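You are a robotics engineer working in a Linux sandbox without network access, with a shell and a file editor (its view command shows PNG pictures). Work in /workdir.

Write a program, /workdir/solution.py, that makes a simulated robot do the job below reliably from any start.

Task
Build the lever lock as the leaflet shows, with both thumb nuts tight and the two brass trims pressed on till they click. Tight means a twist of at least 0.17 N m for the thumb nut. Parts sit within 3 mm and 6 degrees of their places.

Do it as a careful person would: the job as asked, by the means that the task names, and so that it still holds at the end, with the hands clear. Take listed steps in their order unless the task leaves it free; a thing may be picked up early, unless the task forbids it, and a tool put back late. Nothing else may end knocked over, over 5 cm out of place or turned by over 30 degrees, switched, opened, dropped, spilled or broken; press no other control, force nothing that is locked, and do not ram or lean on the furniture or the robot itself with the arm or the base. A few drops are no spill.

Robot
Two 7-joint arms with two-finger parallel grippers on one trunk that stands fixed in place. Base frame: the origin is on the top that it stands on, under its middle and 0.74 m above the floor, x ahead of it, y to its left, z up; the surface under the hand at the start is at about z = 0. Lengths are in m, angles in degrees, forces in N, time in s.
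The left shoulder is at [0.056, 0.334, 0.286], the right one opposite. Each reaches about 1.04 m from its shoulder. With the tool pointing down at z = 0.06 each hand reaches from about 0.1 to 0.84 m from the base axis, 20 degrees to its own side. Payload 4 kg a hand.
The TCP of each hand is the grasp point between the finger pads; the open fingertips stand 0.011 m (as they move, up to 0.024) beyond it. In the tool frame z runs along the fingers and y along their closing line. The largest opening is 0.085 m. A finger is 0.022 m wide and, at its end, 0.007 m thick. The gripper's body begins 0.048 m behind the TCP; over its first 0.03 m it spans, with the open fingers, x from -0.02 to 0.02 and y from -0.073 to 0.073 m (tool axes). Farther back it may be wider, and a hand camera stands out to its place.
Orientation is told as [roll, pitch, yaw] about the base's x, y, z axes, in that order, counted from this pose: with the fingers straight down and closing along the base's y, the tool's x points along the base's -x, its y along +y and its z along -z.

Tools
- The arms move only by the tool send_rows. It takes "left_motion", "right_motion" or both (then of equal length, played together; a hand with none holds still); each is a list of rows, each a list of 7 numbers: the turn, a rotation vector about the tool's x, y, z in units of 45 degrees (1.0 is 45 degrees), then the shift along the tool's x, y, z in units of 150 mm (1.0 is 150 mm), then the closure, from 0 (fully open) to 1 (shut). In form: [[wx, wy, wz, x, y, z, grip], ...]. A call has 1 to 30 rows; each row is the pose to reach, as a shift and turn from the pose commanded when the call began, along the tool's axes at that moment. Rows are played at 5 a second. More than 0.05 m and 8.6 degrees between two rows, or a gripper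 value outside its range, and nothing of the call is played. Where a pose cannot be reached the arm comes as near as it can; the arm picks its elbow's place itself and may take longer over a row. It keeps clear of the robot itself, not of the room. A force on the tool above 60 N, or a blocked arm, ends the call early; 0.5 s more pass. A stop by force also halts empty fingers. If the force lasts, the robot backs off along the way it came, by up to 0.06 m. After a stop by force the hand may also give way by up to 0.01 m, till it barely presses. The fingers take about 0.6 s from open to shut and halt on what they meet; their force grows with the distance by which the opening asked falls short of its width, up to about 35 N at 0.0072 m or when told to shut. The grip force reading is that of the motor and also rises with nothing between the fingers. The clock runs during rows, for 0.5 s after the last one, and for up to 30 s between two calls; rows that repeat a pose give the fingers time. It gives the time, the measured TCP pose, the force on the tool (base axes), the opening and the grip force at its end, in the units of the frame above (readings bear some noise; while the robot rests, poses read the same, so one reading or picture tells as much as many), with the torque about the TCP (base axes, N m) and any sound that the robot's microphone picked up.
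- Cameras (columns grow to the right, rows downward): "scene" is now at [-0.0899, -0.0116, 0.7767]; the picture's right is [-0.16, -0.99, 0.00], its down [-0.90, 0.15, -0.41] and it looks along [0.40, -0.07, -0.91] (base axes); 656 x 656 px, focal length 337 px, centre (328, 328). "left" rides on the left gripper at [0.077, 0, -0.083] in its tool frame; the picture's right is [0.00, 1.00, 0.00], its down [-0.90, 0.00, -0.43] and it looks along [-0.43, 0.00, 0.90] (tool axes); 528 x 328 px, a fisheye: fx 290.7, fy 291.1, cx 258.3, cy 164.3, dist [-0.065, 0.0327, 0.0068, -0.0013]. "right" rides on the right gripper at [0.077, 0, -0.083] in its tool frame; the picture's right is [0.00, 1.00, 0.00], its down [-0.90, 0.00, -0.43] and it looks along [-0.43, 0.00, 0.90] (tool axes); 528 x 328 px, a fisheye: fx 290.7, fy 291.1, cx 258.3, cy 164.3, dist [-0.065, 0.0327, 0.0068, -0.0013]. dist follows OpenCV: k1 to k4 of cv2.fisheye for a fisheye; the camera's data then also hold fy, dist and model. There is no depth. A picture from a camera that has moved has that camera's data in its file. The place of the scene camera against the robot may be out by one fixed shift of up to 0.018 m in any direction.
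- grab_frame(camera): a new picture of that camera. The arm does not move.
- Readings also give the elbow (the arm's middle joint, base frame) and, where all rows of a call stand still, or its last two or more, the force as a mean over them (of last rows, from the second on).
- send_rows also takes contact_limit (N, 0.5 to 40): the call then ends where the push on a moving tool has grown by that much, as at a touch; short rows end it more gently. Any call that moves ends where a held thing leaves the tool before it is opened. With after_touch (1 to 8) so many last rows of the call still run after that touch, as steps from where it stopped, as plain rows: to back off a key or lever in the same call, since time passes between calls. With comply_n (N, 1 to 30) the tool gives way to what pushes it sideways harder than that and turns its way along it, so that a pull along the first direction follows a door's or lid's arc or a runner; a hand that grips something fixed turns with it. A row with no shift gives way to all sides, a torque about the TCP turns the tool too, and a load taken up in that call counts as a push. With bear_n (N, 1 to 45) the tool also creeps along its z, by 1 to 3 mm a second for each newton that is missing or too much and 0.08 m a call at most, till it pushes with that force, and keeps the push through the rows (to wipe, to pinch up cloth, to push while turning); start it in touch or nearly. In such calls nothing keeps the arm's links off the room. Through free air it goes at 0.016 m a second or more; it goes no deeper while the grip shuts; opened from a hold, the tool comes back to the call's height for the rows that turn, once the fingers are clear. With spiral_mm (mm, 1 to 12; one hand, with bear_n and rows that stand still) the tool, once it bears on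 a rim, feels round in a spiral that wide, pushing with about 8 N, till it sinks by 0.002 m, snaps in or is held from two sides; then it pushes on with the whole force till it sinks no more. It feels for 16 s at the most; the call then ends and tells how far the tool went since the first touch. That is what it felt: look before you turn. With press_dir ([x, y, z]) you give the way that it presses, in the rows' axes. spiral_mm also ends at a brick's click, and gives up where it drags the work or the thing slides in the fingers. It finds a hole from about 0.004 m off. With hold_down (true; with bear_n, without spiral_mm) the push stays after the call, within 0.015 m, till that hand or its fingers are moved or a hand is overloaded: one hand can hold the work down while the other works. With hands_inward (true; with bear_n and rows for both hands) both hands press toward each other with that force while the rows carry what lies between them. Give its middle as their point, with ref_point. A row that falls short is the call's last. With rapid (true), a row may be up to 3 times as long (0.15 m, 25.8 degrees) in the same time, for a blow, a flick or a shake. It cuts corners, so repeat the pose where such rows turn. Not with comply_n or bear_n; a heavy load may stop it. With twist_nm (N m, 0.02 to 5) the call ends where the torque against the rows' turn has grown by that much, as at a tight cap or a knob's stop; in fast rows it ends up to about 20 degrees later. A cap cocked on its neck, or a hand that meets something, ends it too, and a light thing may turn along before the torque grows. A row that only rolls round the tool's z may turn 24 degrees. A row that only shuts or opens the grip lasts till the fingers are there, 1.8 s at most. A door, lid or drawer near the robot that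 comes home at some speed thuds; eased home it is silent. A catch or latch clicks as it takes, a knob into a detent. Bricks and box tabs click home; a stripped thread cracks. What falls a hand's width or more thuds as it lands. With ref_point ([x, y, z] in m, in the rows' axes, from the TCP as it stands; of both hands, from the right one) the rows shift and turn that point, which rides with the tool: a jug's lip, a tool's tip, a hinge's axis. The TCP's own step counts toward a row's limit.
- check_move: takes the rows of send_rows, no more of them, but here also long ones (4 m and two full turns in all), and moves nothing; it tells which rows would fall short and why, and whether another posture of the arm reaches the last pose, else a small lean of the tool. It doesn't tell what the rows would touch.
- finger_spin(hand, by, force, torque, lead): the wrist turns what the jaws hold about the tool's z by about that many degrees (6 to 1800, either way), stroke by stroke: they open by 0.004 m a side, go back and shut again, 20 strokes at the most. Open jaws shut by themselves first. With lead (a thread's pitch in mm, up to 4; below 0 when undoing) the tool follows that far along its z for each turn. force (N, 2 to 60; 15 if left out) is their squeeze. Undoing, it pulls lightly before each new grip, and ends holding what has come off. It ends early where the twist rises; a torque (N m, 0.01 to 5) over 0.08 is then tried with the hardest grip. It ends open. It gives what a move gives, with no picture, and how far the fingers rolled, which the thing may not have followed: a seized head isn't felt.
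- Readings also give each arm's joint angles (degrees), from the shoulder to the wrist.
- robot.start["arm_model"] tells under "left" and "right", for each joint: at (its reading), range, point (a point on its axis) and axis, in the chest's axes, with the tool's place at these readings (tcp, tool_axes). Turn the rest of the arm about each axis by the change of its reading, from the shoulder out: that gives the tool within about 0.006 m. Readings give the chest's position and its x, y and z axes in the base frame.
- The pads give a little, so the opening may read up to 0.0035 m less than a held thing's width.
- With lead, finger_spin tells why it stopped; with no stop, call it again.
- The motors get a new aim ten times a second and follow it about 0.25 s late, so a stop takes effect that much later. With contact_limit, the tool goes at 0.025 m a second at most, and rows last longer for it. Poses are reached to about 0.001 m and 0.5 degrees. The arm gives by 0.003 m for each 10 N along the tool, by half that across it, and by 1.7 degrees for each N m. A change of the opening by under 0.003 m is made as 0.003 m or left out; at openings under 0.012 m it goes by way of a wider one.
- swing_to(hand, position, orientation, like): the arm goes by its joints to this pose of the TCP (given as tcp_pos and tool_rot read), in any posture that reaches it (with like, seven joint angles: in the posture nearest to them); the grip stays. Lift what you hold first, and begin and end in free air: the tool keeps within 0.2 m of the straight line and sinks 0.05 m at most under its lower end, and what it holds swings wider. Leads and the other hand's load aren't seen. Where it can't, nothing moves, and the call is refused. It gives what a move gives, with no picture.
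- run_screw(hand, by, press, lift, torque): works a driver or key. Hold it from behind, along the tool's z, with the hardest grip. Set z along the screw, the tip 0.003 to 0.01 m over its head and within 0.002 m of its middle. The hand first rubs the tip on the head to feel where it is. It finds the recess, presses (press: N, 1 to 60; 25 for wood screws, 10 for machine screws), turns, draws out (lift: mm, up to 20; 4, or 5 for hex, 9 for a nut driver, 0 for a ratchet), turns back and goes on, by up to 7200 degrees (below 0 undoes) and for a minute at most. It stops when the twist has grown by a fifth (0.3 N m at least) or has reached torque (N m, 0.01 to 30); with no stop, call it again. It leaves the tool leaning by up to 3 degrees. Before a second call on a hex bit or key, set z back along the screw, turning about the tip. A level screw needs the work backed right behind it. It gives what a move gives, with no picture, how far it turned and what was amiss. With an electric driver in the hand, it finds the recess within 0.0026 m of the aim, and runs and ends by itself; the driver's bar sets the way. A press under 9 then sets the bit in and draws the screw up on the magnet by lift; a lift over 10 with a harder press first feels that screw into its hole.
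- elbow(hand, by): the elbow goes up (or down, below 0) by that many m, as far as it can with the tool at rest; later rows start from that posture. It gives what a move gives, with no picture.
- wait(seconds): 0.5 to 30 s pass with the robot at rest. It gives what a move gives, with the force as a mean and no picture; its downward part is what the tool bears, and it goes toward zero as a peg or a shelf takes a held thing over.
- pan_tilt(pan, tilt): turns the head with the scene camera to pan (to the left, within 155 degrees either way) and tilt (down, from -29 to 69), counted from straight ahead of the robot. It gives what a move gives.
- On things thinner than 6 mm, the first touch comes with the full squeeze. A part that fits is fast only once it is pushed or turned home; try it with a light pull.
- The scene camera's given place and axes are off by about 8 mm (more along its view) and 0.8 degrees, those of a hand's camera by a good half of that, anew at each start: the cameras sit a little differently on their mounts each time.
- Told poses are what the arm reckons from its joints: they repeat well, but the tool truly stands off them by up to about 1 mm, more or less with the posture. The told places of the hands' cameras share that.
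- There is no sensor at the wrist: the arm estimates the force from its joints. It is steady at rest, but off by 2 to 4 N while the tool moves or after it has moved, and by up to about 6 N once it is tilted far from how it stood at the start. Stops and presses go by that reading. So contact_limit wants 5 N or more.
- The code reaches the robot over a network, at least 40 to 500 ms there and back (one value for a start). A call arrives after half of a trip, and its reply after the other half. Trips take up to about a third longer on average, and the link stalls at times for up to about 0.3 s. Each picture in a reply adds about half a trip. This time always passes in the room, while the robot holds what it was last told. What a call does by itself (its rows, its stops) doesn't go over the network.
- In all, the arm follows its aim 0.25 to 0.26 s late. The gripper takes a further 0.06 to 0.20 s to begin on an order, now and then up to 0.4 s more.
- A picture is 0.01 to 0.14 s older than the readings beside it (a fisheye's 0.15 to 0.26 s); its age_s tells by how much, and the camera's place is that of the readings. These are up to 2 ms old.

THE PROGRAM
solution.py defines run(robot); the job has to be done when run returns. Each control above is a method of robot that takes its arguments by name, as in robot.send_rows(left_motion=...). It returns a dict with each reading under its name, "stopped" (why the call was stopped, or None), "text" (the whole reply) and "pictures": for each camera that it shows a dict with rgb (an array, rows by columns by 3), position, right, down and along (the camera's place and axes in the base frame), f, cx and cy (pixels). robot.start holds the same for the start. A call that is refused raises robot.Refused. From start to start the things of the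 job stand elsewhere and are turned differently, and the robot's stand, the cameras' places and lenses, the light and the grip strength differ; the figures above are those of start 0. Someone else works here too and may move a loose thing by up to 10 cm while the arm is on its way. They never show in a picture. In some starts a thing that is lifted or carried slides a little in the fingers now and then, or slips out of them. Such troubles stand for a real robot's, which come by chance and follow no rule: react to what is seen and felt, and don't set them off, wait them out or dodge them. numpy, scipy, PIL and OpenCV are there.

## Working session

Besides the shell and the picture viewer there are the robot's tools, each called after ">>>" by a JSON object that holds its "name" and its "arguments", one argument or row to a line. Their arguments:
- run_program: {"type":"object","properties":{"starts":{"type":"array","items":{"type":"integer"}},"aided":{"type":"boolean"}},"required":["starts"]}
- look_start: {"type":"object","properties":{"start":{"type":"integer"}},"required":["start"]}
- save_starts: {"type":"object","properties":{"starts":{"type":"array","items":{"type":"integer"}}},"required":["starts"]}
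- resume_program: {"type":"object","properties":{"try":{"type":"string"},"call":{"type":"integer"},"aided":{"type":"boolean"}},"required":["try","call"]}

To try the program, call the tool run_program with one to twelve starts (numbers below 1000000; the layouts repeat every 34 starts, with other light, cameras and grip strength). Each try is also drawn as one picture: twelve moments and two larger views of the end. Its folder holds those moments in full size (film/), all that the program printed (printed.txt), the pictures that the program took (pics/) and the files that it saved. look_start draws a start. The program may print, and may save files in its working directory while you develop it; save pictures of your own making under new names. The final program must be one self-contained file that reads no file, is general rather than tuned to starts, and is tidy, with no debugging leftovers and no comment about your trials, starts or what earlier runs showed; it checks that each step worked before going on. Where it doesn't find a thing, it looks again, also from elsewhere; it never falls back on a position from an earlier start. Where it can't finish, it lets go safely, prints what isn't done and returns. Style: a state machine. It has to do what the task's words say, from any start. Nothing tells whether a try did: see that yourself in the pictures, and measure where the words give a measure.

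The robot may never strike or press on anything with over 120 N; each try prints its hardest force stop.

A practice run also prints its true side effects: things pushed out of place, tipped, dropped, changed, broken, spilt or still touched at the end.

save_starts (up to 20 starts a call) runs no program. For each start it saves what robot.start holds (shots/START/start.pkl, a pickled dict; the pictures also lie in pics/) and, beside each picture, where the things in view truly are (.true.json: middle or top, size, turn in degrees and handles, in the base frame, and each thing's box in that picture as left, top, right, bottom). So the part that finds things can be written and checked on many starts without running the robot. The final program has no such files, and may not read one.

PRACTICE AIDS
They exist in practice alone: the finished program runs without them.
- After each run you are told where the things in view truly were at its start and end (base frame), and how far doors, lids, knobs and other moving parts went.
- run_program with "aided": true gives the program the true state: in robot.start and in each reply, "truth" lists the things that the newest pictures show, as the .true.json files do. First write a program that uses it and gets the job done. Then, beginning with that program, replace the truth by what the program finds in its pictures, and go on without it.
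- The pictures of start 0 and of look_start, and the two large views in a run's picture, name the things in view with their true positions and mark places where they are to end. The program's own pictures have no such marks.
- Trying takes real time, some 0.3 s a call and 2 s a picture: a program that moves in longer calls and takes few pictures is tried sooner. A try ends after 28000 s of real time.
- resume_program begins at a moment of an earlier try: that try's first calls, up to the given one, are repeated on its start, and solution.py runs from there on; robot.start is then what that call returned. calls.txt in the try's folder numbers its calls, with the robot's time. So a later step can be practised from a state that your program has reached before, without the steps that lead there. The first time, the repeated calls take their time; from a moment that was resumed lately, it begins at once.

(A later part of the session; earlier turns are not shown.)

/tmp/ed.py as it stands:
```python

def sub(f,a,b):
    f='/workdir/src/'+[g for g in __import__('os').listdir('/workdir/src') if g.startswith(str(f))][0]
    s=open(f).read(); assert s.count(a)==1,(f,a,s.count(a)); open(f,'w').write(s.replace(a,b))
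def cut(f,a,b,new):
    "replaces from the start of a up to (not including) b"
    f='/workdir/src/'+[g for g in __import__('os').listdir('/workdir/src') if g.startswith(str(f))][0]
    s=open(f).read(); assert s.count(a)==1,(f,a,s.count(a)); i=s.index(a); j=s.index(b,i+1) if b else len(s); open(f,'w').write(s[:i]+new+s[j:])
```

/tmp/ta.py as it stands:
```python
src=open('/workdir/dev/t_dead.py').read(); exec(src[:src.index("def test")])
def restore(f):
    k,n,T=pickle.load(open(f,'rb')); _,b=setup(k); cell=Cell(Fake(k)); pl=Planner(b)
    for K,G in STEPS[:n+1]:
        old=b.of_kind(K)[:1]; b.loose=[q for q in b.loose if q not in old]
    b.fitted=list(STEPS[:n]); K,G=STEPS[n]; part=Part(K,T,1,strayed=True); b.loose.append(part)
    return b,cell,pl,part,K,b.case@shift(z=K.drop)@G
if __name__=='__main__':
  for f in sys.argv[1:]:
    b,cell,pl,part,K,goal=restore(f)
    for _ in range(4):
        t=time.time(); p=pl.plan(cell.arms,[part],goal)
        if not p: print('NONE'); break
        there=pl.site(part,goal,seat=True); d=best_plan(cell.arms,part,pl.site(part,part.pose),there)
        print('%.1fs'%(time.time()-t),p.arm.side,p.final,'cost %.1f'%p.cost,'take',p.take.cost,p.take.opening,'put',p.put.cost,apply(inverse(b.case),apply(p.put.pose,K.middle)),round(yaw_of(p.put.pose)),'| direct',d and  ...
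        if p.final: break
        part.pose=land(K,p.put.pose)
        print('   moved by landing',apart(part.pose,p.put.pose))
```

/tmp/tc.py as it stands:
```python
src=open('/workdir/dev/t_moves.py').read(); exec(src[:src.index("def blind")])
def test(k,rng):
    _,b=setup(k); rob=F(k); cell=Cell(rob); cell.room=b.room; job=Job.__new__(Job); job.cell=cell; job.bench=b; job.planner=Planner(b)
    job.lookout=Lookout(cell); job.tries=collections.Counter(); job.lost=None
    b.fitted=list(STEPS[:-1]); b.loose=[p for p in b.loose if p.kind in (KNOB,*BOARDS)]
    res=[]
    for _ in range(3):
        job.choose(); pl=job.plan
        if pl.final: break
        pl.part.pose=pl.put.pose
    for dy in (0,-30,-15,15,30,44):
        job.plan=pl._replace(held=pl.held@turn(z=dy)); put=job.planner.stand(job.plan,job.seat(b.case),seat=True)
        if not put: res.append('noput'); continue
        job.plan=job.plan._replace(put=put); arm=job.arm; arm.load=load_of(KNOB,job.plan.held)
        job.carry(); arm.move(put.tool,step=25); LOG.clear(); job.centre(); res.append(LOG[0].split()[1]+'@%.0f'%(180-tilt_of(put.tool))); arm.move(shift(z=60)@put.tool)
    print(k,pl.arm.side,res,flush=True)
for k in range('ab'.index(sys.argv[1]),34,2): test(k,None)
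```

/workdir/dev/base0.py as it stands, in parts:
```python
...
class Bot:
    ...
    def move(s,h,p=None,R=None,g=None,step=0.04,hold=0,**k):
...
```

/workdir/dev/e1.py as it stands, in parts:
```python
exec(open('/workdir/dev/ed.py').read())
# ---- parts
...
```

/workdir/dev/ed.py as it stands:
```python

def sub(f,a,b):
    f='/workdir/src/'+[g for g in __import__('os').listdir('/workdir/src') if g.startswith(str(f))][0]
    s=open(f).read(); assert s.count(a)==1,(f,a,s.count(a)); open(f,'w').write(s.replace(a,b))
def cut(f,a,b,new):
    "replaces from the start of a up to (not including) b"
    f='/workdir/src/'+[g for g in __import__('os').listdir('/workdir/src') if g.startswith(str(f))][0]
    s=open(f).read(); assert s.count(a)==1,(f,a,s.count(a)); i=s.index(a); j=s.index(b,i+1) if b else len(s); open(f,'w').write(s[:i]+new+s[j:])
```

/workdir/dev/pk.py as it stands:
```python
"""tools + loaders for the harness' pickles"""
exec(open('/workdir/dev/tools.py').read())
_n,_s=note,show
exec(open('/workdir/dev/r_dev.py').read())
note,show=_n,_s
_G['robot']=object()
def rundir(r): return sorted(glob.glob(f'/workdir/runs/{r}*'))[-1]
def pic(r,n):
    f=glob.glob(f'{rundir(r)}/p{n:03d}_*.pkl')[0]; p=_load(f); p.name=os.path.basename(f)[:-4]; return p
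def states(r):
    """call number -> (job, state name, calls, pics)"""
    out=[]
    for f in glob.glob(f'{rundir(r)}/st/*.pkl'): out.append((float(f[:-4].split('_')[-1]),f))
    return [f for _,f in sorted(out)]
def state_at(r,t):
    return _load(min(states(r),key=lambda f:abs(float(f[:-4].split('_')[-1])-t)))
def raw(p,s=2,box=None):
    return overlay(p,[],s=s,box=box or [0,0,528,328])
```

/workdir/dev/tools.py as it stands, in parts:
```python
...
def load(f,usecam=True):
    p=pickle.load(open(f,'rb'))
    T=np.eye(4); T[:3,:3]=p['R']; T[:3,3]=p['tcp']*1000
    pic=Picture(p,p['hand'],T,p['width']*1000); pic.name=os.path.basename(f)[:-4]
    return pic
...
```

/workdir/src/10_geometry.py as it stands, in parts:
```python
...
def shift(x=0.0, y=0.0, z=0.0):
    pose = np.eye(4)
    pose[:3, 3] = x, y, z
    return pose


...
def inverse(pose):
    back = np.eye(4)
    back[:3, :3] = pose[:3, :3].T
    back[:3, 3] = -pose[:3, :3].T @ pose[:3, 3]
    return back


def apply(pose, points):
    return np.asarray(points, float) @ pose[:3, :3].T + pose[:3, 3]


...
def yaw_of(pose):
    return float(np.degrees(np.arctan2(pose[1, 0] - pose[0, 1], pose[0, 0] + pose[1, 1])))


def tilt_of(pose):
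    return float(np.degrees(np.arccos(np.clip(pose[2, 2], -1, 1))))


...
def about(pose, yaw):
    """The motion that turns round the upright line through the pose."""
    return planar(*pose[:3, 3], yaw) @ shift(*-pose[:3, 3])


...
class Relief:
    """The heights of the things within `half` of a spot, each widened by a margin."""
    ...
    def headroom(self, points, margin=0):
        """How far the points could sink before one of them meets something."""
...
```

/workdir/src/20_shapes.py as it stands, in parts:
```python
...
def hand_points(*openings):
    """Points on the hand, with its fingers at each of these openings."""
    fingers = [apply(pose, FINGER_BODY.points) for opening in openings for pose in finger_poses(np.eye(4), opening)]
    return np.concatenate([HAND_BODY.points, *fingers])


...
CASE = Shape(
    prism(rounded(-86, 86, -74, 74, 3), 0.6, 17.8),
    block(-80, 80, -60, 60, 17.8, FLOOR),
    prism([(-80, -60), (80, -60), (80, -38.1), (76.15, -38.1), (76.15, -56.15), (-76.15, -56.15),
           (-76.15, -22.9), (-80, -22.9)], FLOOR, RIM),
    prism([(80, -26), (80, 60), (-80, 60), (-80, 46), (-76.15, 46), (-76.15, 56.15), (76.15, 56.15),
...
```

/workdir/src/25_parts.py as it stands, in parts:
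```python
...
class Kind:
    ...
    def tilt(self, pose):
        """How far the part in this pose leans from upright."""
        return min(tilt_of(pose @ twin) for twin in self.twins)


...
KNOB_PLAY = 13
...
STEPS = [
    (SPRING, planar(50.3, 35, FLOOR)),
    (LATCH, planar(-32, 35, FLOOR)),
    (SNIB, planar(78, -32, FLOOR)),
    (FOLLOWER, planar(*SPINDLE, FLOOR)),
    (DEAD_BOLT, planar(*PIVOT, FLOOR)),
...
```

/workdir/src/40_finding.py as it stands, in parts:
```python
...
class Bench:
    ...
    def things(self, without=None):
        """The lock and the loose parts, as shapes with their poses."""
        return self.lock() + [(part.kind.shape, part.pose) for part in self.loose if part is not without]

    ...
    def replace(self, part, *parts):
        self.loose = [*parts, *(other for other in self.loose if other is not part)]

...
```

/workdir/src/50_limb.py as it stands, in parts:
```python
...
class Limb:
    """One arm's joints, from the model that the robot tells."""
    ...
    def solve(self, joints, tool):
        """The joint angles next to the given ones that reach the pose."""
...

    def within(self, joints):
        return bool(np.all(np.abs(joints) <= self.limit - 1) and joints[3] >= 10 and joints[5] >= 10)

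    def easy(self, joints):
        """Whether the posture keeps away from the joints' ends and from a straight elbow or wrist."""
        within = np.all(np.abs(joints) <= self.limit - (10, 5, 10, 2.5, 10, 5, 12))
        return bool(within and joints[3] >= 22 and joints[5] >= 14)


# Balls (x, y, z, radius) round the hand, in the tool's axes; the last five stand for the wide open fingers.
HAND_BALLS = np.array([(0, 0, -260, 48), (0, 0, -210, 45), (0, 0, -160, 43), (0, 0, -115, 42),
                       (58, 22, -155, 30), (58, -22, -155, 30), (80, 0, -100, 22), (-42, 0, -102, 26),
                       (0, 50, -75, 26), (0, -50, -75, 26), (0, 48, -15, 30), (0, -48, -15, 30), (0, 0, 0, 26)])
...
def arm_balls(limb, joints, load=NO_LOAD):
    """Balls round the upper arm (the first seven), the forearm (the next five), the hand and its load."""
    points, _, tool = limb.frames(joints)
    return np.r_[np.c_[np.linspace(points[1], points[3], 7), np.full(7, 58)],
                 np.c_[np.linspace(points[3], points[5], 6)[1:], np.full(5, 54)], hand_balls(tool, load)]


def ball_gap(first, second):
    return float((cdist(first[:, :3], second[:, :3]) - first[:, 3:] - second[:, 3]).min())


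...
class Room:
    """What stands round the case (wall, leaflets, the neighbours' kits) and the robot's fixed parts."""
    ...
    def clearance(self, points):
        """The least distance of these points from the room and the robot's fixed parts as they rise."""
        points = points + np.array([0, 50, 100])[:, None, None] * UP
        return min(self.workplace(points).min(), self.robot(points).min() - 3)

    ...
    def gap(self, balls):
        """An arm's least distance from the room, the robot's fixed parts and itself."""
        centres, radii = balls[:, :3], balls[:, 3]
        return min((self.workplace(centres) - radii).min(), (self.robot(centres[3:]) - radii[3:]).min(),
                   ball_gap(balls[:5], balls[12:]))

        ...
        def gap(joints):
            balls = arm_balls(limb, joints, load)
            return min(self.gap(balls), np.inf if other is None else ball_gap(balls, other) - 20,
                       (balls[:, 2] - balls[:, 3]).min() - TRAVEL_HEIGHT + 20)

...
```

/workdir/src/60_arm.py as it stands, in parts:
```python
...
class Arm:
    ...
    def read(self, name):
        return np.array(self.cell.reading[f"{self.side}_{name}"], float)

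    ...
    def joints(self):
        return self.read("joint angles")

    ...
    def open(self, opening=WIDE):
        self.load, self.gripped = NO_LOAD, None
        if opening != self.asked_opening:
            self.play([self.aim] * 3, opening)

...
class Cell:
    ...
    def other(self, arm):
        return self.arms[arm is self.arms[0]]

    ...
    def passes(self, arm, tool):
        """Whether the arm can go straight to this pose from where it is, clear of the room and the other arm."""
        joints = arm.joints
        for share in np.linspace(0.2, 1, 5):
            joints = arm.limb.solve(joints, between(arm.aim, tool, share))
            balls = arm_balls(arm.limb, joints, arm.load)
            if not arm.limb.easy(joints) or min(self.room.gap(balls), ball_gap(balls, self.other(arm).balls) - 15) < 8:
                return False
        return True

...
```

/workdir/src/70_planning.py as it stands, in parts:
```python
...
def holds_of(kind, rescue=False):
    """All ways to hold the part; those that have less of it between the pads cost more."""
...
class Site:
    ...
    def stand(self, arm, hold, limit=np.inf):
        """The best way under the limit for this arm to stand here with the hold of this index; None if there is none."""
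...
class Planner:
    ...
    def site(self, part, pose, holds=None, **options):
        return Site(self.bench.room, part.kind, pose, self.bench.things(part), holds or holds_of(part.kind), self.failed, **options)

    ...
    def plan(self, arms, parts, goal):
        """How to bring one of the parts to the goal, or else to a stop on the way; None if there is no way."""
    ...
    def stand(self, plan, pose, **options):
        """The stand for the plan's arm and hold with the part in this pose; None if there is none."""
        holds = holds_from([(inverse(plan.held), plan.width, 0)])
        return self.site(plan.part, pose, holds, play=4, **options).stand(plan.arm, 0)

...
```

```bash
cd /workdir && export OMP_NUM_THREADS=1 && cat > /tmp/tl.py <<'E'
src=open('/tmp/ta.py').read(); exec(src[:src.index("if __name__")])
for f in sys.argv[1:]:
    b,cell,P,part,K,goal=restore(f); arms=cell.arms; print(f,b.case[:2,3],yaw_of(b.case),'part',part.middle,apply(inverse(b.case),part.middle),b.room.clearance(part.points),K.tilt(part.pose))
    H=holds_of(K); there=P.site(part,goal,seat=True); here=P.site(part,part.pose)
    def desc(h):
        T=H.tools[h]; return 'w%.0f z%s x%.0f'%(H.widths[h],np.round(T[:3,2],1),np.sign(T[0,0]+T[2,0]))
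    for arm in arms:
        print(arm.side,'seat',dict(collections.Counter(desc(h) for h in np.flatnonzero(np.isfinite(there.floors)) if H.widths[h]>10 and there.stand(arm,h))))
        print(arm.side,'here',dict(collections.Counter(desc(h) for h in np.flatnonzero(np.isfinite(here.floors)) if here.stand(arm,h))))
    print('here geom',dict(collections.Counter(desc(h) for h in np.flatnonzero(np.isfinite(here.floors)))))
E
python /tmp/tl.py /tmp/old_dead/dead_{16_0_18,30_0_18,32_0_15}.pkl | cut -c1-1200
```

```text
/tmp/old_dead/dead_16_0_18.pkl [242.79 340.43] -90.28756034483432 part [331.96 166.55   3.28] [173.43  90.04   3.28] 98.39054242164798 89.99989789890057
left seat {'w32 z[ 0.6 -0.  -0.8] x-1': 60, 'w32 z[ 0.7  0.  -0.7] x-1': 60, 'w32 z[ 0.8 -0.  -0.6] x-1': 60, 'w32 z[-0.8 -0.  -0.6] x1': 33, 'w32 z[ 0.9 -0.  -0.5] x-1': 60, 'w32 z[-0.9  0.  -0.5] x1': 1, 'w32 z[ 0.6 -0.  -0.8] x1': 60, 'w32 z[ 0.7 -0.  -0.7] x1': 60, 'w32 z[-0.8  0.  -0.6] x-1': 60, 'w32 z[ 0.8 -0.  -0.6] x1': 60, 'w32 z[-0.9  0.  -0.5] x-1': 60, 'w32 z[ 0.9 -0.  -0.5] x1': 60}
left here {}
right seat {'w32 z[-0.1 -0.  -1. ] x-1': 13, 'w32 z[-0.2  0.  -1. ] x-1': 60, 'w32 z[-0.3 -0.  -1. ] x-1': 60, 'w32 z[-0.3 -0.  -0.9] x-1': 60, 'w32 z[-0.5 -0.  -0.9] x-1': 60, 'w32 z[-0.6  0.  -0.8] x-1': 60, 'w32 z[-0.7 -0.  -0.7] x-1': 60, 'w32 z[-0.8 -0.  -0.6] x1': 60, 'w32 z[-0.9  0.  -0.5] x1': 60, 'w32 z[-0.1  0.  -1. ] x1': 14, 'w32 z[-0.2  0.  -1. ] x1': 60, 'w32 z[-0.3  0.  -1. ] x1': 60, 'w32 z[-0.3  0.  -0.9] x1': 60, 'w32 z[-0.5  0.  -0.9] x1': 60, 'w32 z[-0.6  0.  -0.8] x1': 60, 'w32 z[-0.7  0.  -0.7] x1': 60, 'w32 z[-0.8  0.  -0.6] x-1': 60, 'w32 z[-0.9  0.  -0.5] x-1': 60}
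right here {}
here geom {'w32 z[ 0.6 -0.  -0.8] x-1': 1, 'w32 z[ 0.7  0.  -0.7] x-1': 1, 'w32 z[ 0.8 -0.  -0.6] x-1': 2, 'w32 z[ 0.9 -0.  -0.5] x-1': 2, 'w32 z[ 0.9  0.  -0.4] x-1': 3, 'w32 z[ 1.  -0.  -0.2] x-1': 1, 'w32 z[ 0.6 -0.   0.8] x1': 1, 'w32 z[ 0.7 -0.  -0.7] x1': 1, 'w32 z[ 0.8 -0.  -0.6] x1': 2, 'w32 z[ 0.9 -0.  -0.5] x1': 2, 'w32 z[ 0.9 -0.  -0.4] x1': 3, 'w32 z[ 1.  -0.  -0.2] x1': 1, 'w32 z[ 0.6 -0.   0.8] x-1': 1}
/tmp/old_dead/dead_30_0_18.pkl [191.34  89.81] -89.9365385445902 part [367.79 -85.58   3.28] [175.58 176.26   3.28] 19.360571148908235 89.99998513458918
left seat {'w32 z[ 0. -0. -1.] x-1': 60, 'w32 z[-0.1 -0.  -1. ] x-1': 60, 'w32 z[-0.2  0.  -1. ] x-1': 60, 'w32 z[-0.3 -0.  -1. ] x-1': 60, 'w32 z[-0.3 -0.  -0.9] x-1': 60, 'w32 z[-0.5 -0.  -0.9] x-1': 60, 'w32 z[-0.6  0.  -0.8] x-1': 60, 'w32 z[-0.7 -0.  -0.7] x-1': 60, 'w32 z[-0.8 -0.  -0.6] x1': 60, 'w32 z[-0.9  0.  -0.5] x1': 60, 'w32 z[-0.  0. -1.] x1': 60, 'w32 z[-0.1  0.  -1. ] x1': 60, 'w32 z[-0.2  0.  -1. ] x1': 60, 'w32 z[-0.3  0.  -1. ] x1': 60, 'w32 z[-0.3  0.  -0.9] x1': 60, 'w32 z[-0.5  0.  -0.9] x1': 60, 'w32 z[-0.6  0.  -0.8] x1': 60, 'w32 z[-0.7  0.  -0.7] x1': 60, 'w32 z[-0.8  0.  -0.6] x-1': 60, 'w32 z[-0.9  0.  -0.5] x-1': 60}
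left here {'w32 z[ 1.   0.  -0.1] x-1': 15, 'w32 z[ 1. -0.  0.] x-1': 22, 'w32 z[ 1.  -0.   0.2] x-1': 11, 'w32 z[ 1.  -0.  -0.1] x1': 15, 'w32 z[ 1. -0.  0.] x1': 22, 'w32 z[ 1.  -0.   0.2] x1': 11, 'w32 z[ 0.7  0.  -0.7] x-1': 3, 'w32 z[ 0.8 -0.  -0.6] x-1': 3, 'w32 z[ 0.9 -0.  -0.5] x-1': 3, 'w32 z[ 0.9  0.  -0.4] x-1': 5, 'w32 z[ 1.  -0.  -0.2] x-1': 6, 'w32 z[1.  0.  0.3] x-1': 1, 'w32 z[ 0.7 -0.  -0.7] x1': 3, 'w32 z[ 0.8 -0.  -0.6] x1': 3, 'w32 z[ 0.9 -0.  -0.5] x1': 3, 'w32 z[ 0.9 -0.  -0.4] x1': 5, 'w32 z[ 1.  -0.  -0.2] x1': 6, 'w32 z[ 1.  -0.   0.3] x1': 5, 'w32 z[ 0.9 -0.   0.4] x1': 4, 'w32 z[ 0.8 -0.   0.6] x1': 2}
right seat {'w32 z[ 0. -0. -1.] x-1': 60, 'w32 z[ 0.1  0.  -1. ] x-1': 60, 'w32 z[-0.1 -0.  -1. ] x-1': 60, 'w32 z[ 0.2  0.  -1. ] x-1': 60, 'w32 z[-0.2  0.  -1. ] x-1': 60, 'w32 z[ 0.3  0.  -1. ] x-1': 60, 'w32 z[-0.3 -0.  -1. ] x-1': 60, 'w32 z[ 0.3 -0.  -0.9] x-1': 60, 'w32 z[-0.3 -0.  -0.9] x-1': 60, 'w32 z[ 0.5 -0.  -0.9] x-1': 60, 'w32 z[-0.5 -0.  -0.9] x-1': 60, 'w32 z[-0.6  0.  -0.8] x-1': 60, 'w32 z[-0.  0. -1.] x1': 60, 'w32 z[-0.1  0.  -1. ] x1': 60, 'w32 z[ 0.1 -0.  -1. ] x1': 60, 'w32 z[-0.2  0.  -1. ] x1': 60, 'w32 z[ 0.2 -0.  -1. ] x1': 60, 'w32 z[-0.3  0.  -1. ] x1': 60, 'w32 z[ 0.3 -0.  -1. ] x1': 4, 'w32 z[-0.3  0.  -0.9] x1': 60, 'w32 z[-0.5  0.  -0.9] x1': 60, 'w32 z[-0.6  0.  -0.8] x1': 60}
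right here {'w32 z[ 1.   0.  -0.1] x-1': 15, 'w32 z[ 1. -0.  0.] x-1': 22, 'w32 z[ 1.  -0.   0.2] x-1': 11, 'w32 z[ 1.  -0.  -0.1] x1': 15, 'w32 z[ 1. -0.  0.] x1': 22, 'w32 z[ 1.  -0.   0.2] x1': 11, 'w32 z[ 0.9 -0.  -0.5] x-1': 3, 'w32 z[ 0.9  0.  -0.4] x-1': 5, 'w32 z[ 1.  -0.  -0.2] x-1': 6, 'w32 z[1.  0.  0.3] x-1': 1, 'w32 z[ 0.7 -0.  -0.7] x1': 3, 'w32 z[ 0.8 -0.  -0.6] x1': 3, 'w32 z[ 0.9 -0.  -0.5] x1': 3, 'w32 z[ 0.9 -0.  -0.4] x1': 5, 'w32 z[ 1.  -0.  -0.2] x1': 6, 'w32 z[ 1.  -0.   0.3] x1': 5, 'w32 z[ 0.9 -0.   0.4] x1': 4, 'w32 z[ 0.8 -0.   0.6] x1': 2}
here geom {'w32 z[ 0.9  0.  -0.4] x-1': 6, 'w32 z[ 1.  -0.  -0.2] x-1': 11, 'w32 z[ 1.   0.  -0.1] x-1': 21, 'w32 z[ 1. -0.  0.] x-1': 29, 'w32 z[ 1.  -0.   0.2] x-1': 16, 'w32 z[1.  0.  0.3] x-1': 7, 'w32 z[ 0.9 -0.  -0.4] x1': 6, 'w32 z[ 1.  -0.  -0.2] x1': 11, 'w32 z[ 1.  -0.  -0.1] x1': 21, 'w32 z[ 1. -0.  0.] x1': 29, 'w32 z[ 1.  -0.   0.2] x1': 16, 'w32 z[ 1.  -0.   0.3] x1': 7, 'w32 z[ 0.6 -0.  -0.8] x-1': 3, 'w32 z[ 0.7  0.  -0.7] x-1': 3, 'w32 z[ 0.8 -0.  -0.6] x-1': 3, 'w32 z[ 0.9 -0.  -0.5] x-1': 4, 'w32 z[ 0.9 -0.   0.4] x-1': 5, 'w32 z[0.8 0.  0.6] x-1': 4, 'w32 z[ 0.7 -0.   0.7] x-1': 3, 'w32 z[ 0.6 -0.   0.8] x1': 3, 'w32 z[ 0.7 -0.  -0.7] x1': 3, 'w32 z[ 0.8 -0.  -0.6] x1': 3, 'w32 z[ 0.9 -0.  -0.5] x1': 4, 'w32 z[ 0.9 -0.   0.4] x1': 5, 'w32 z[ 0.8 -0.   0.6] x1': 4, 'w32 z[ 0.7 -0.   0.7] x1': 3, 'w32 z[ 0.6 -0.   0.8] x-1': 3, 'w32 z[ 0.5 -0.   0.8] x-1': 4}
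/tmp/old_dead/dead_32_0_15.pkl [409.54  -7.17] 0.19299907020614457 part [153.   322.84   6.5 ] [-255.42  330.87    6.5 ] 27.827657441115804 0.00022198114802555324
left seat {'w23 z[ 0. -0. -1.] x-1': 25, 'w23 z[ 0.1  0.  -1. ] x-1': 25, 'w23 z[-0.1 -0.  -1. ] x-1': 25, 'w23 z[ 0.2  0.  -1. ] x-1': 23, 'w23 z[-0.2  0.  -1. ] x-1': 23, 'w23 z[ 0.3  0.  -1. ] x-1': 21, 'w23 z[-0.3 -0.  -1. ] x-1': 21, 'w23 z[ 0.3 -0.  -0.9] x-1': 20, 'w23 z[-0.3 -0.  -0.9] x-1': 20, 'w23 z[ 0.5 -0.  -0.9] x-1': 19, 'w23 z[-0.5 -0.  -0.9] x-1': 19, 'w23 z[ 0.6 -0.  -0.8] x-1': 14, 'w23 z[-0.6  0.  -0.8] x-1': 14, 'w23 z[ 0.7  0.  -0.7] x-1': 14, 'w23 z[-0.7 -0.  -0.7] x-1': 14, 'w23 z[ 0.8 -0.  -0.6] x-1': 13, 'w23 z[-0.8 -0.  -0.6] x1': 13, 'w23 z[ 0.9 -0.  -0.5] x-1': 13}
left here {}
right seat {'w23 z[ 0. -0. -1.] x-1': 25, 'w23 z[ 0.1  0.  -1. ] x-1': 25, 'w23 z[-0.1 -0.  -1. ] x-1': 25, 'w23 z[ 0.2  0.  -1. ] x-1': 23, 'w23 z[-0.2  0.  -1. ] x-1': 23, 'w23 z[ 0.3  0.  -1. ] x-1': 21, 'w23 z[-0.3 -0.  -1. ] x-1': 21, 'w23 z[ 0.3 -0.  -0.9] x-1': 20, 'w23 z[-0.3 -0.  -0.9] x-1': 20, 'w23 z[ 0.5 -0.  -0.9] x-1': 19, 'w23 z[-0.5 -0.  -0.9] x-1': 19, 'w23 z[ 0.6 -0.  -0.8] x-1': 14, 'w23 z[-0.6  0.  -0.8] x-1': 14, 'w23 z[ 0.7  0.  -0.7] x-1': 14, 'w23 z[-0.7 -0.  -0.7] x-1': 14, 'w23 z[ 0.8 -0.  -0.6] x-1': 13, 'w23 z[-0.8 -0.  -0.6] x1': 13, 'w23 z[ 0.9 -0.  -0.5] x-1': 12}
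right here {}
here geom {'w23 z[ 0. -0. -1.] x-1': 25, 'w23 z[ 0.1  0.  -1. ] x-1': 25, 'w23 z[-0.1 -0.  -1. ] x-1': 25, 'w23 z[ 0.2  0.  -1. ] x-1': 24, 'w23 z[-0.2  0.  -1. ] x-1': 24, 'w23 z[ 0.3  0.  -1. ] x-1': 23, 'w23 z[-0.3 -0.  -1. ] x-1': 23, 'w23 z[ 0.3 -0.  -0.9] x-1': 21, 'w23 z[-0.3 -0.  -0.9] x-1': 21, 'w23 z[ 0.5 -0.  -0.9] x-1': 19, 'w23 z[-0.5 -0.  -0.9] x-1': 19, 'w23 z[ 0.6 -0.  -0.8] x-1': 16, 'w23 z[-0.6  0.  -0.8] x-1': 16, 'w23 z[ 0.7  0.  -0.7] x-1': 14, 'w23 z[-0.7 -0.  -0.7] x-1': 14, 'w23 z[ 0.8 -0.  -0.6] x-1': 8, 'w23 z[-0.8 -0.  -0.6] x1': 13, 'w23 z[-0.9  0.  -0.5] x1': 13}
```

```bash
cd /workdir && export OMP_NUM_THREADS=1 && cat >> /tmp/tc.py <<'E'
E
sed -i 's/^for k in range.*/for k in map(int,sys.argv[1:]): test(k,None)/' /tmp/tc.py; python - <<'E'
s=open('/tmp/tc.py').read()
s=s.replace("arm.move(shift(z=60)@put.tool)","""
        if 'None' in res[-1]:
            arm.move(put.tool)
            for share in (-2,-1,1,2):
                T=about(job.goal,share*KNOB_PLAY)@put.tool; j=arm.limb.solve(arm.joints,T); j=arm.limb.solve(j,T); balls=arm_balls(arm.limb,j,arm.load)
                print('   ',share,j.round(),arm.limb.easy(j),round(cell.room.gap(balls)),round(ball_gap(balls,cell.other(arm).balls)),round(Relief(job.goal[:3,3],b.things(job.part)).headroom(apply(T,hand_points(job.plan.width))),1))
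        arm.move(shift(z=60)@put.tool)""").replace("); \n","\n").replace("tool))); \n","tool)))\n")
open('/tmp/tc2.py','w').write(s)
E
sed -i "s/res.append(LOG\[0\].split()\[1\]+'@%.0f'%(180-tilt_of(put.tool))$/res.append(LOG[0].split()[1]+'@%.0f'%(180-tilt_of(put.tool)))/" /tmp/tc2.py; python /tmp/tc2.py 3 26 2>&1 | head -60; grep -h -B3 -A3 "centre None" runs/033*/log.txt | cut -c1-200
```

```text
3 left ['-1@0', '-1@0', '-1@0', '-1@0', '-1@0', '-1@0']
26 left ['1@0', '1@0', '-1@0', '1@0', '1@0', '1@0']
705 1595s >> insert 19
708 1606s insert [-0.25 0.05 -0.23] [1.00 -0.30 5.50]
708 1606s >> centre 19
708 1606s centre None
708 1606s >> release 19
713 1613s >> inspect 19
714 1613s sits 1.57 [0.07 -0.16 -0.32] [0.01 0.08 -0.84]
--
694 1516s >> insert 19
697 1526s insert [0.05 0.42 0.18] [-0.70 3.40 6.40]
697 1526s >> centre 19
697 1526s centre None
697 1526s >> release 19
702 1533s >> inspect 19
703 1533s sits 1.60 [0.11 0.01 -0.26] [-0.03 0.06 0.23]
```

```bash
cd /workdir && export OMP_NUM_THREADS=1 && for R in 033_start377 033_start400; do tail -22 runs/$R/log.txt | grep -v ">>" | cut -c1-160 | head -12; ls runs/$R/st | wc -l; done; cat > /tmp/tm.py <<'E'
exec(open('/workdir/dev/pk.py').read())
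for R,k,call in (('033_start377',3,708),('033_start400',26,697)):
    A=[json.loads(l) for l in open(f'runs/{R}/aims.txt')]; a=next(a for a in A if a[0]==call); T=np.array(a[3]); J=np.array(a[5]); side=a[1]
    o=[a for a in A if a[0]<call and a[1]!=side][-1]
    txt=open(f'runs/{R}/text.txt').read().split(f'#{call} ')[1]; other='right' if side=='left' else 'left'
    Jo=np.array(json.loads([l for l in txt.split('\n') if l.startswith(other+'_joint')][0].split(':')[1]))
    s=pickle.load(open(f'/workdir/shots/{k}/start.pkl','rb')); L={h:Limb(s['arm_model'][h],np.array(s['chest position'])) for h in ('left','right')}
    case=pickle.load(open(f'/workdir/dev/bench/{k}.pkl','rb'))['case']; room=Room(case,list(L.values())); goal=case@STEPS[-1][1]
    things=[(CASE,case),*((K.shape,case@G) for K,G in STEPS[:-1])]
    print(R,side,J,180-tilt_of(T))
    for share in (-2,-1,0,1,2):
        U=about(goal,share*KNOB_PLAY)@T; j=L[side].solve(J,U); j=L[side].solve(j,U); balls=arm_balls(L[side],j)
        print('   ',share,j.round(),L[side].easy(j),round(room.gap(balls)),round(ball_gap(balls,arm_balls(L[other],Jo))),round(Relief(goal[:3,3],things).headroom(apply(U,hand_points(36))),1))
E
python /tmp/tm.py
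```

```text
681 1557s close look 0.78 [0.05 -0.22 -0.00] [0.00 -0.00 -0.73] 1
684 1564s down [0.02 0.08 -0.77] 46 45.90
685 1566s closed 35.50 36 [0.40 -2.30 1.20]
700 1584s gauge 5.25 [4.95 5.73]
700 1584s high carry
705 1595s held [0.83 0.58 0.58 0.52]
705 1595s align 0.48 [0.12 -0.16 0.42] held [0.85 0.02 -0.60] [-0.40 -0.25 -0.00]
708 1606s insert [-0.25 0.05 -0.23] [1.00 -0.30 5.50]
708 1606s centre None
714 1613s sits 1.57 [0.07 -0.16 -0.32] [0.01 0.08 -0.84]
12
664 1478s close look 0.81 [0.15 -0.03 0.00] [0.00 -0.00 1.95] 0
667 1485s down [0.18 0.12 -0.27] 46 46.10
668 1487s closed 35.30 36 [-1.20 0.10 1.70]
683 1503s gauge 1.39 [1.91 0.58]
694 1516s held [0.82 0.56 0.47 0.49]
694 1516s align 0.47 [-0.70 -0.47 0.02] held [0.01 -0.07 -0.56] [-0.15 -0.11 0.00]
697 1526s insert [0.05 0.42 0.18] [-0.70 3.40 6.40]
697 1526s centre None
703 1533s sits 1.60 [0.11 0.01 -0.26] [-0.03 0.06 0.23]
12
033_start377 left [ -7.8  13.8   0.  142.5   0.9  23.8 -32.5] 0.4695367869308029
    -2 [-13.  14.  -7. 143.   5.  23. -11.] False 97 555 10.1
    -1 [-10.  14.  -3. 143.   3.  23. -22.] False 97 555 14.5
    0 [ -8.  14.   0. 143.   1.  23. -33.] False 97 555 14.5
    1 [ -5.  14.   4. 143.  -1.  23. -44.] False 97 555 8.5
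    2 [ -2.  14.   7. 143.  -3.  23. -54.] False 97 555 10.0
033_start400 left [ -8.3  13.7  -0.2 142.5   0.3  23.6 -35.6] 0.17946369812389662
    -2 [-14.  14.  -7. 143.   5.  23. -15.] False 97 339 8.9
    -1 [-11.  14.  -3. 143.   3.  23. -25.] False 97 338 14.9
    0 [ -8.  14.  -0. 143.   0.  23. -36.] False 97 338 8.9
    1 [ -5.  14.   3. 143.  -2.  23. -47.] False 97 338 8.9
    2 [ -2.  14.   7. 143.  -4.  24. -57.] False 97 338 21.3
```

```bash
cd /workdir && export OMP_NUM_THREADS=1 && cat > /tmp/e5.py <<'E'
exec(open('/workdir/dev/ed.py').read())
cut(50,"    def within(self, joints):","\n\n# Balls (x",'''    def easy(self, joints, care=1.0):
        """Whether the posture keeps away from the joints' ends and from a straight elbow or wrist, by this much care."""
        within = np.all(np.abs(joints) <= self.limit - 1 - care * np.array([9, 4, 9, 1.5, 9, 4, 11]))
        return bool(within and joints[3] >= 10 + 12 * care and joints[5] >= 10 + 4 * care)

    def within(self, joints):
        return self.easy(joints, 0)
''')
sub(60,"if not arm.limb.easy(joints) or min(","if not arm.limb.easy(joints, 0.3) or min(")
E
python /tmp/e5.py; sed -n 92,106p src/50_limb.py; (timeout 560 python dev/t_moves.py a > /tmp/a.txt & timeout 560 python dev/t_moves.py b > /tmp/b.txt; wait; sort -n /tmp/a.txt /tmp/b.txt | cut -c1-250)
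```

```text
            slopes = np.r_[np.radians(np.cross(axes, now[:3, 3] - points)).T, 5 * axes.T]
            error = np.r_[tool[:3, 3] - now[:3, 3], 5 * rotation_vector(tool @ inverse(now))]
            joints = joints + slopes.T @ np.linalg.solve(slopes @ slopes.T + 0.01 * np.eye(6), error)
        return joints

    def easy(self, joints, care=1.0):
        """Whether the posture keeps away from the joints' ends and from a straight elbow or wrist, by this much care."""
        within = np.all(np.abs(joints) <= self.limit - 1 - care * np.array([9, 4, 9, 1.5, 9, 4, 11]))
        return bool(within and joints[3] >= 10 + 12 * care and joints[5] >= 10 + 4 * care)

    def within(self, joints):
        return self.easy(joints, 0)


# Balls (x, y, z, radius) round the hand, in the tool's axes; the last five stand for the wide open fingers.
0 31s hops 8.3 20 | 
1 20s hops 8.8 16 | 
2 34s hops 7.9 17 | 
3 16s hops 7.5 12 | 
4 14s hops 7.3 15 | 
5 49s hops 8.4 16 | 
6 26s hops 7.4 15 | 
7 17s hops 8.0 13 | 
8 24s hops 8.7 21 | 
9 30s hops 7.7 15 | 
10 19s hops 7.5 17 | 
11 21s hops 8.0 16 | 
12 46s hops 8.0 13 | 
13 69s hops 6.9 14 | latch bolt: high | sleeve: high | round trim: high
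14 31s hops 8.5 21 | latch bolt: high
15 50s hops 8.1 15 | 
16 38s hops 8.0 14 | 
17 24s hops 7.6 14 | 
18 38s hops 9.0 18 | 
19 35s hops 7.6 14 | 
20 30s hops 6.9 12 | 
21 16s hops 8.6 15 | 
22 23s hops 9.1 18 | 
23 64s hops 7.1 12 | 
24 17s hops 7.6 11 | 
25 16s hops 6.8 14 | dead bolt: high
26 24s hops 8.0 24 | round trim: high
27 53s hops 7.4 14 | dead bolt: high
28 15s hops 7.4 13 | 
29 23s hops 7.7 15 | 
30 35s hops 8.4 19 | 
31 32s hops 8.8 16 | 
32 47s hops 8.2 22 | 
```

```bash
cd /workdir && ls && wc -l src/*.py
```

```text
build.sh
dev
l.sh
m.py
mont.py
pics
runs
shots
show.py
solution.py
src
src_v1
src_v2
src_v3
src_v4
src_v5
src_v6
src_v7
src_v8
start0
v
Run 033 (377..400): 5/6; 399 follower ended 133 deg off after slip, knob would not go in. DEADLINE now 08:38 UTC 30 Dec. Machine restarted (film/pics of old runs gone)
   298 src/10_geometry.py
   103 src/20_shapes.py
   194 src/25_parts.py
   320 src/30_pictures.py
   494 src/40_finding.py
   299 src/50_limb.py
   237 src/60_arm.py
    63 src/65_views.py
   302 src/70_planning.py
   537 src/80_job.py
  2847 total
```

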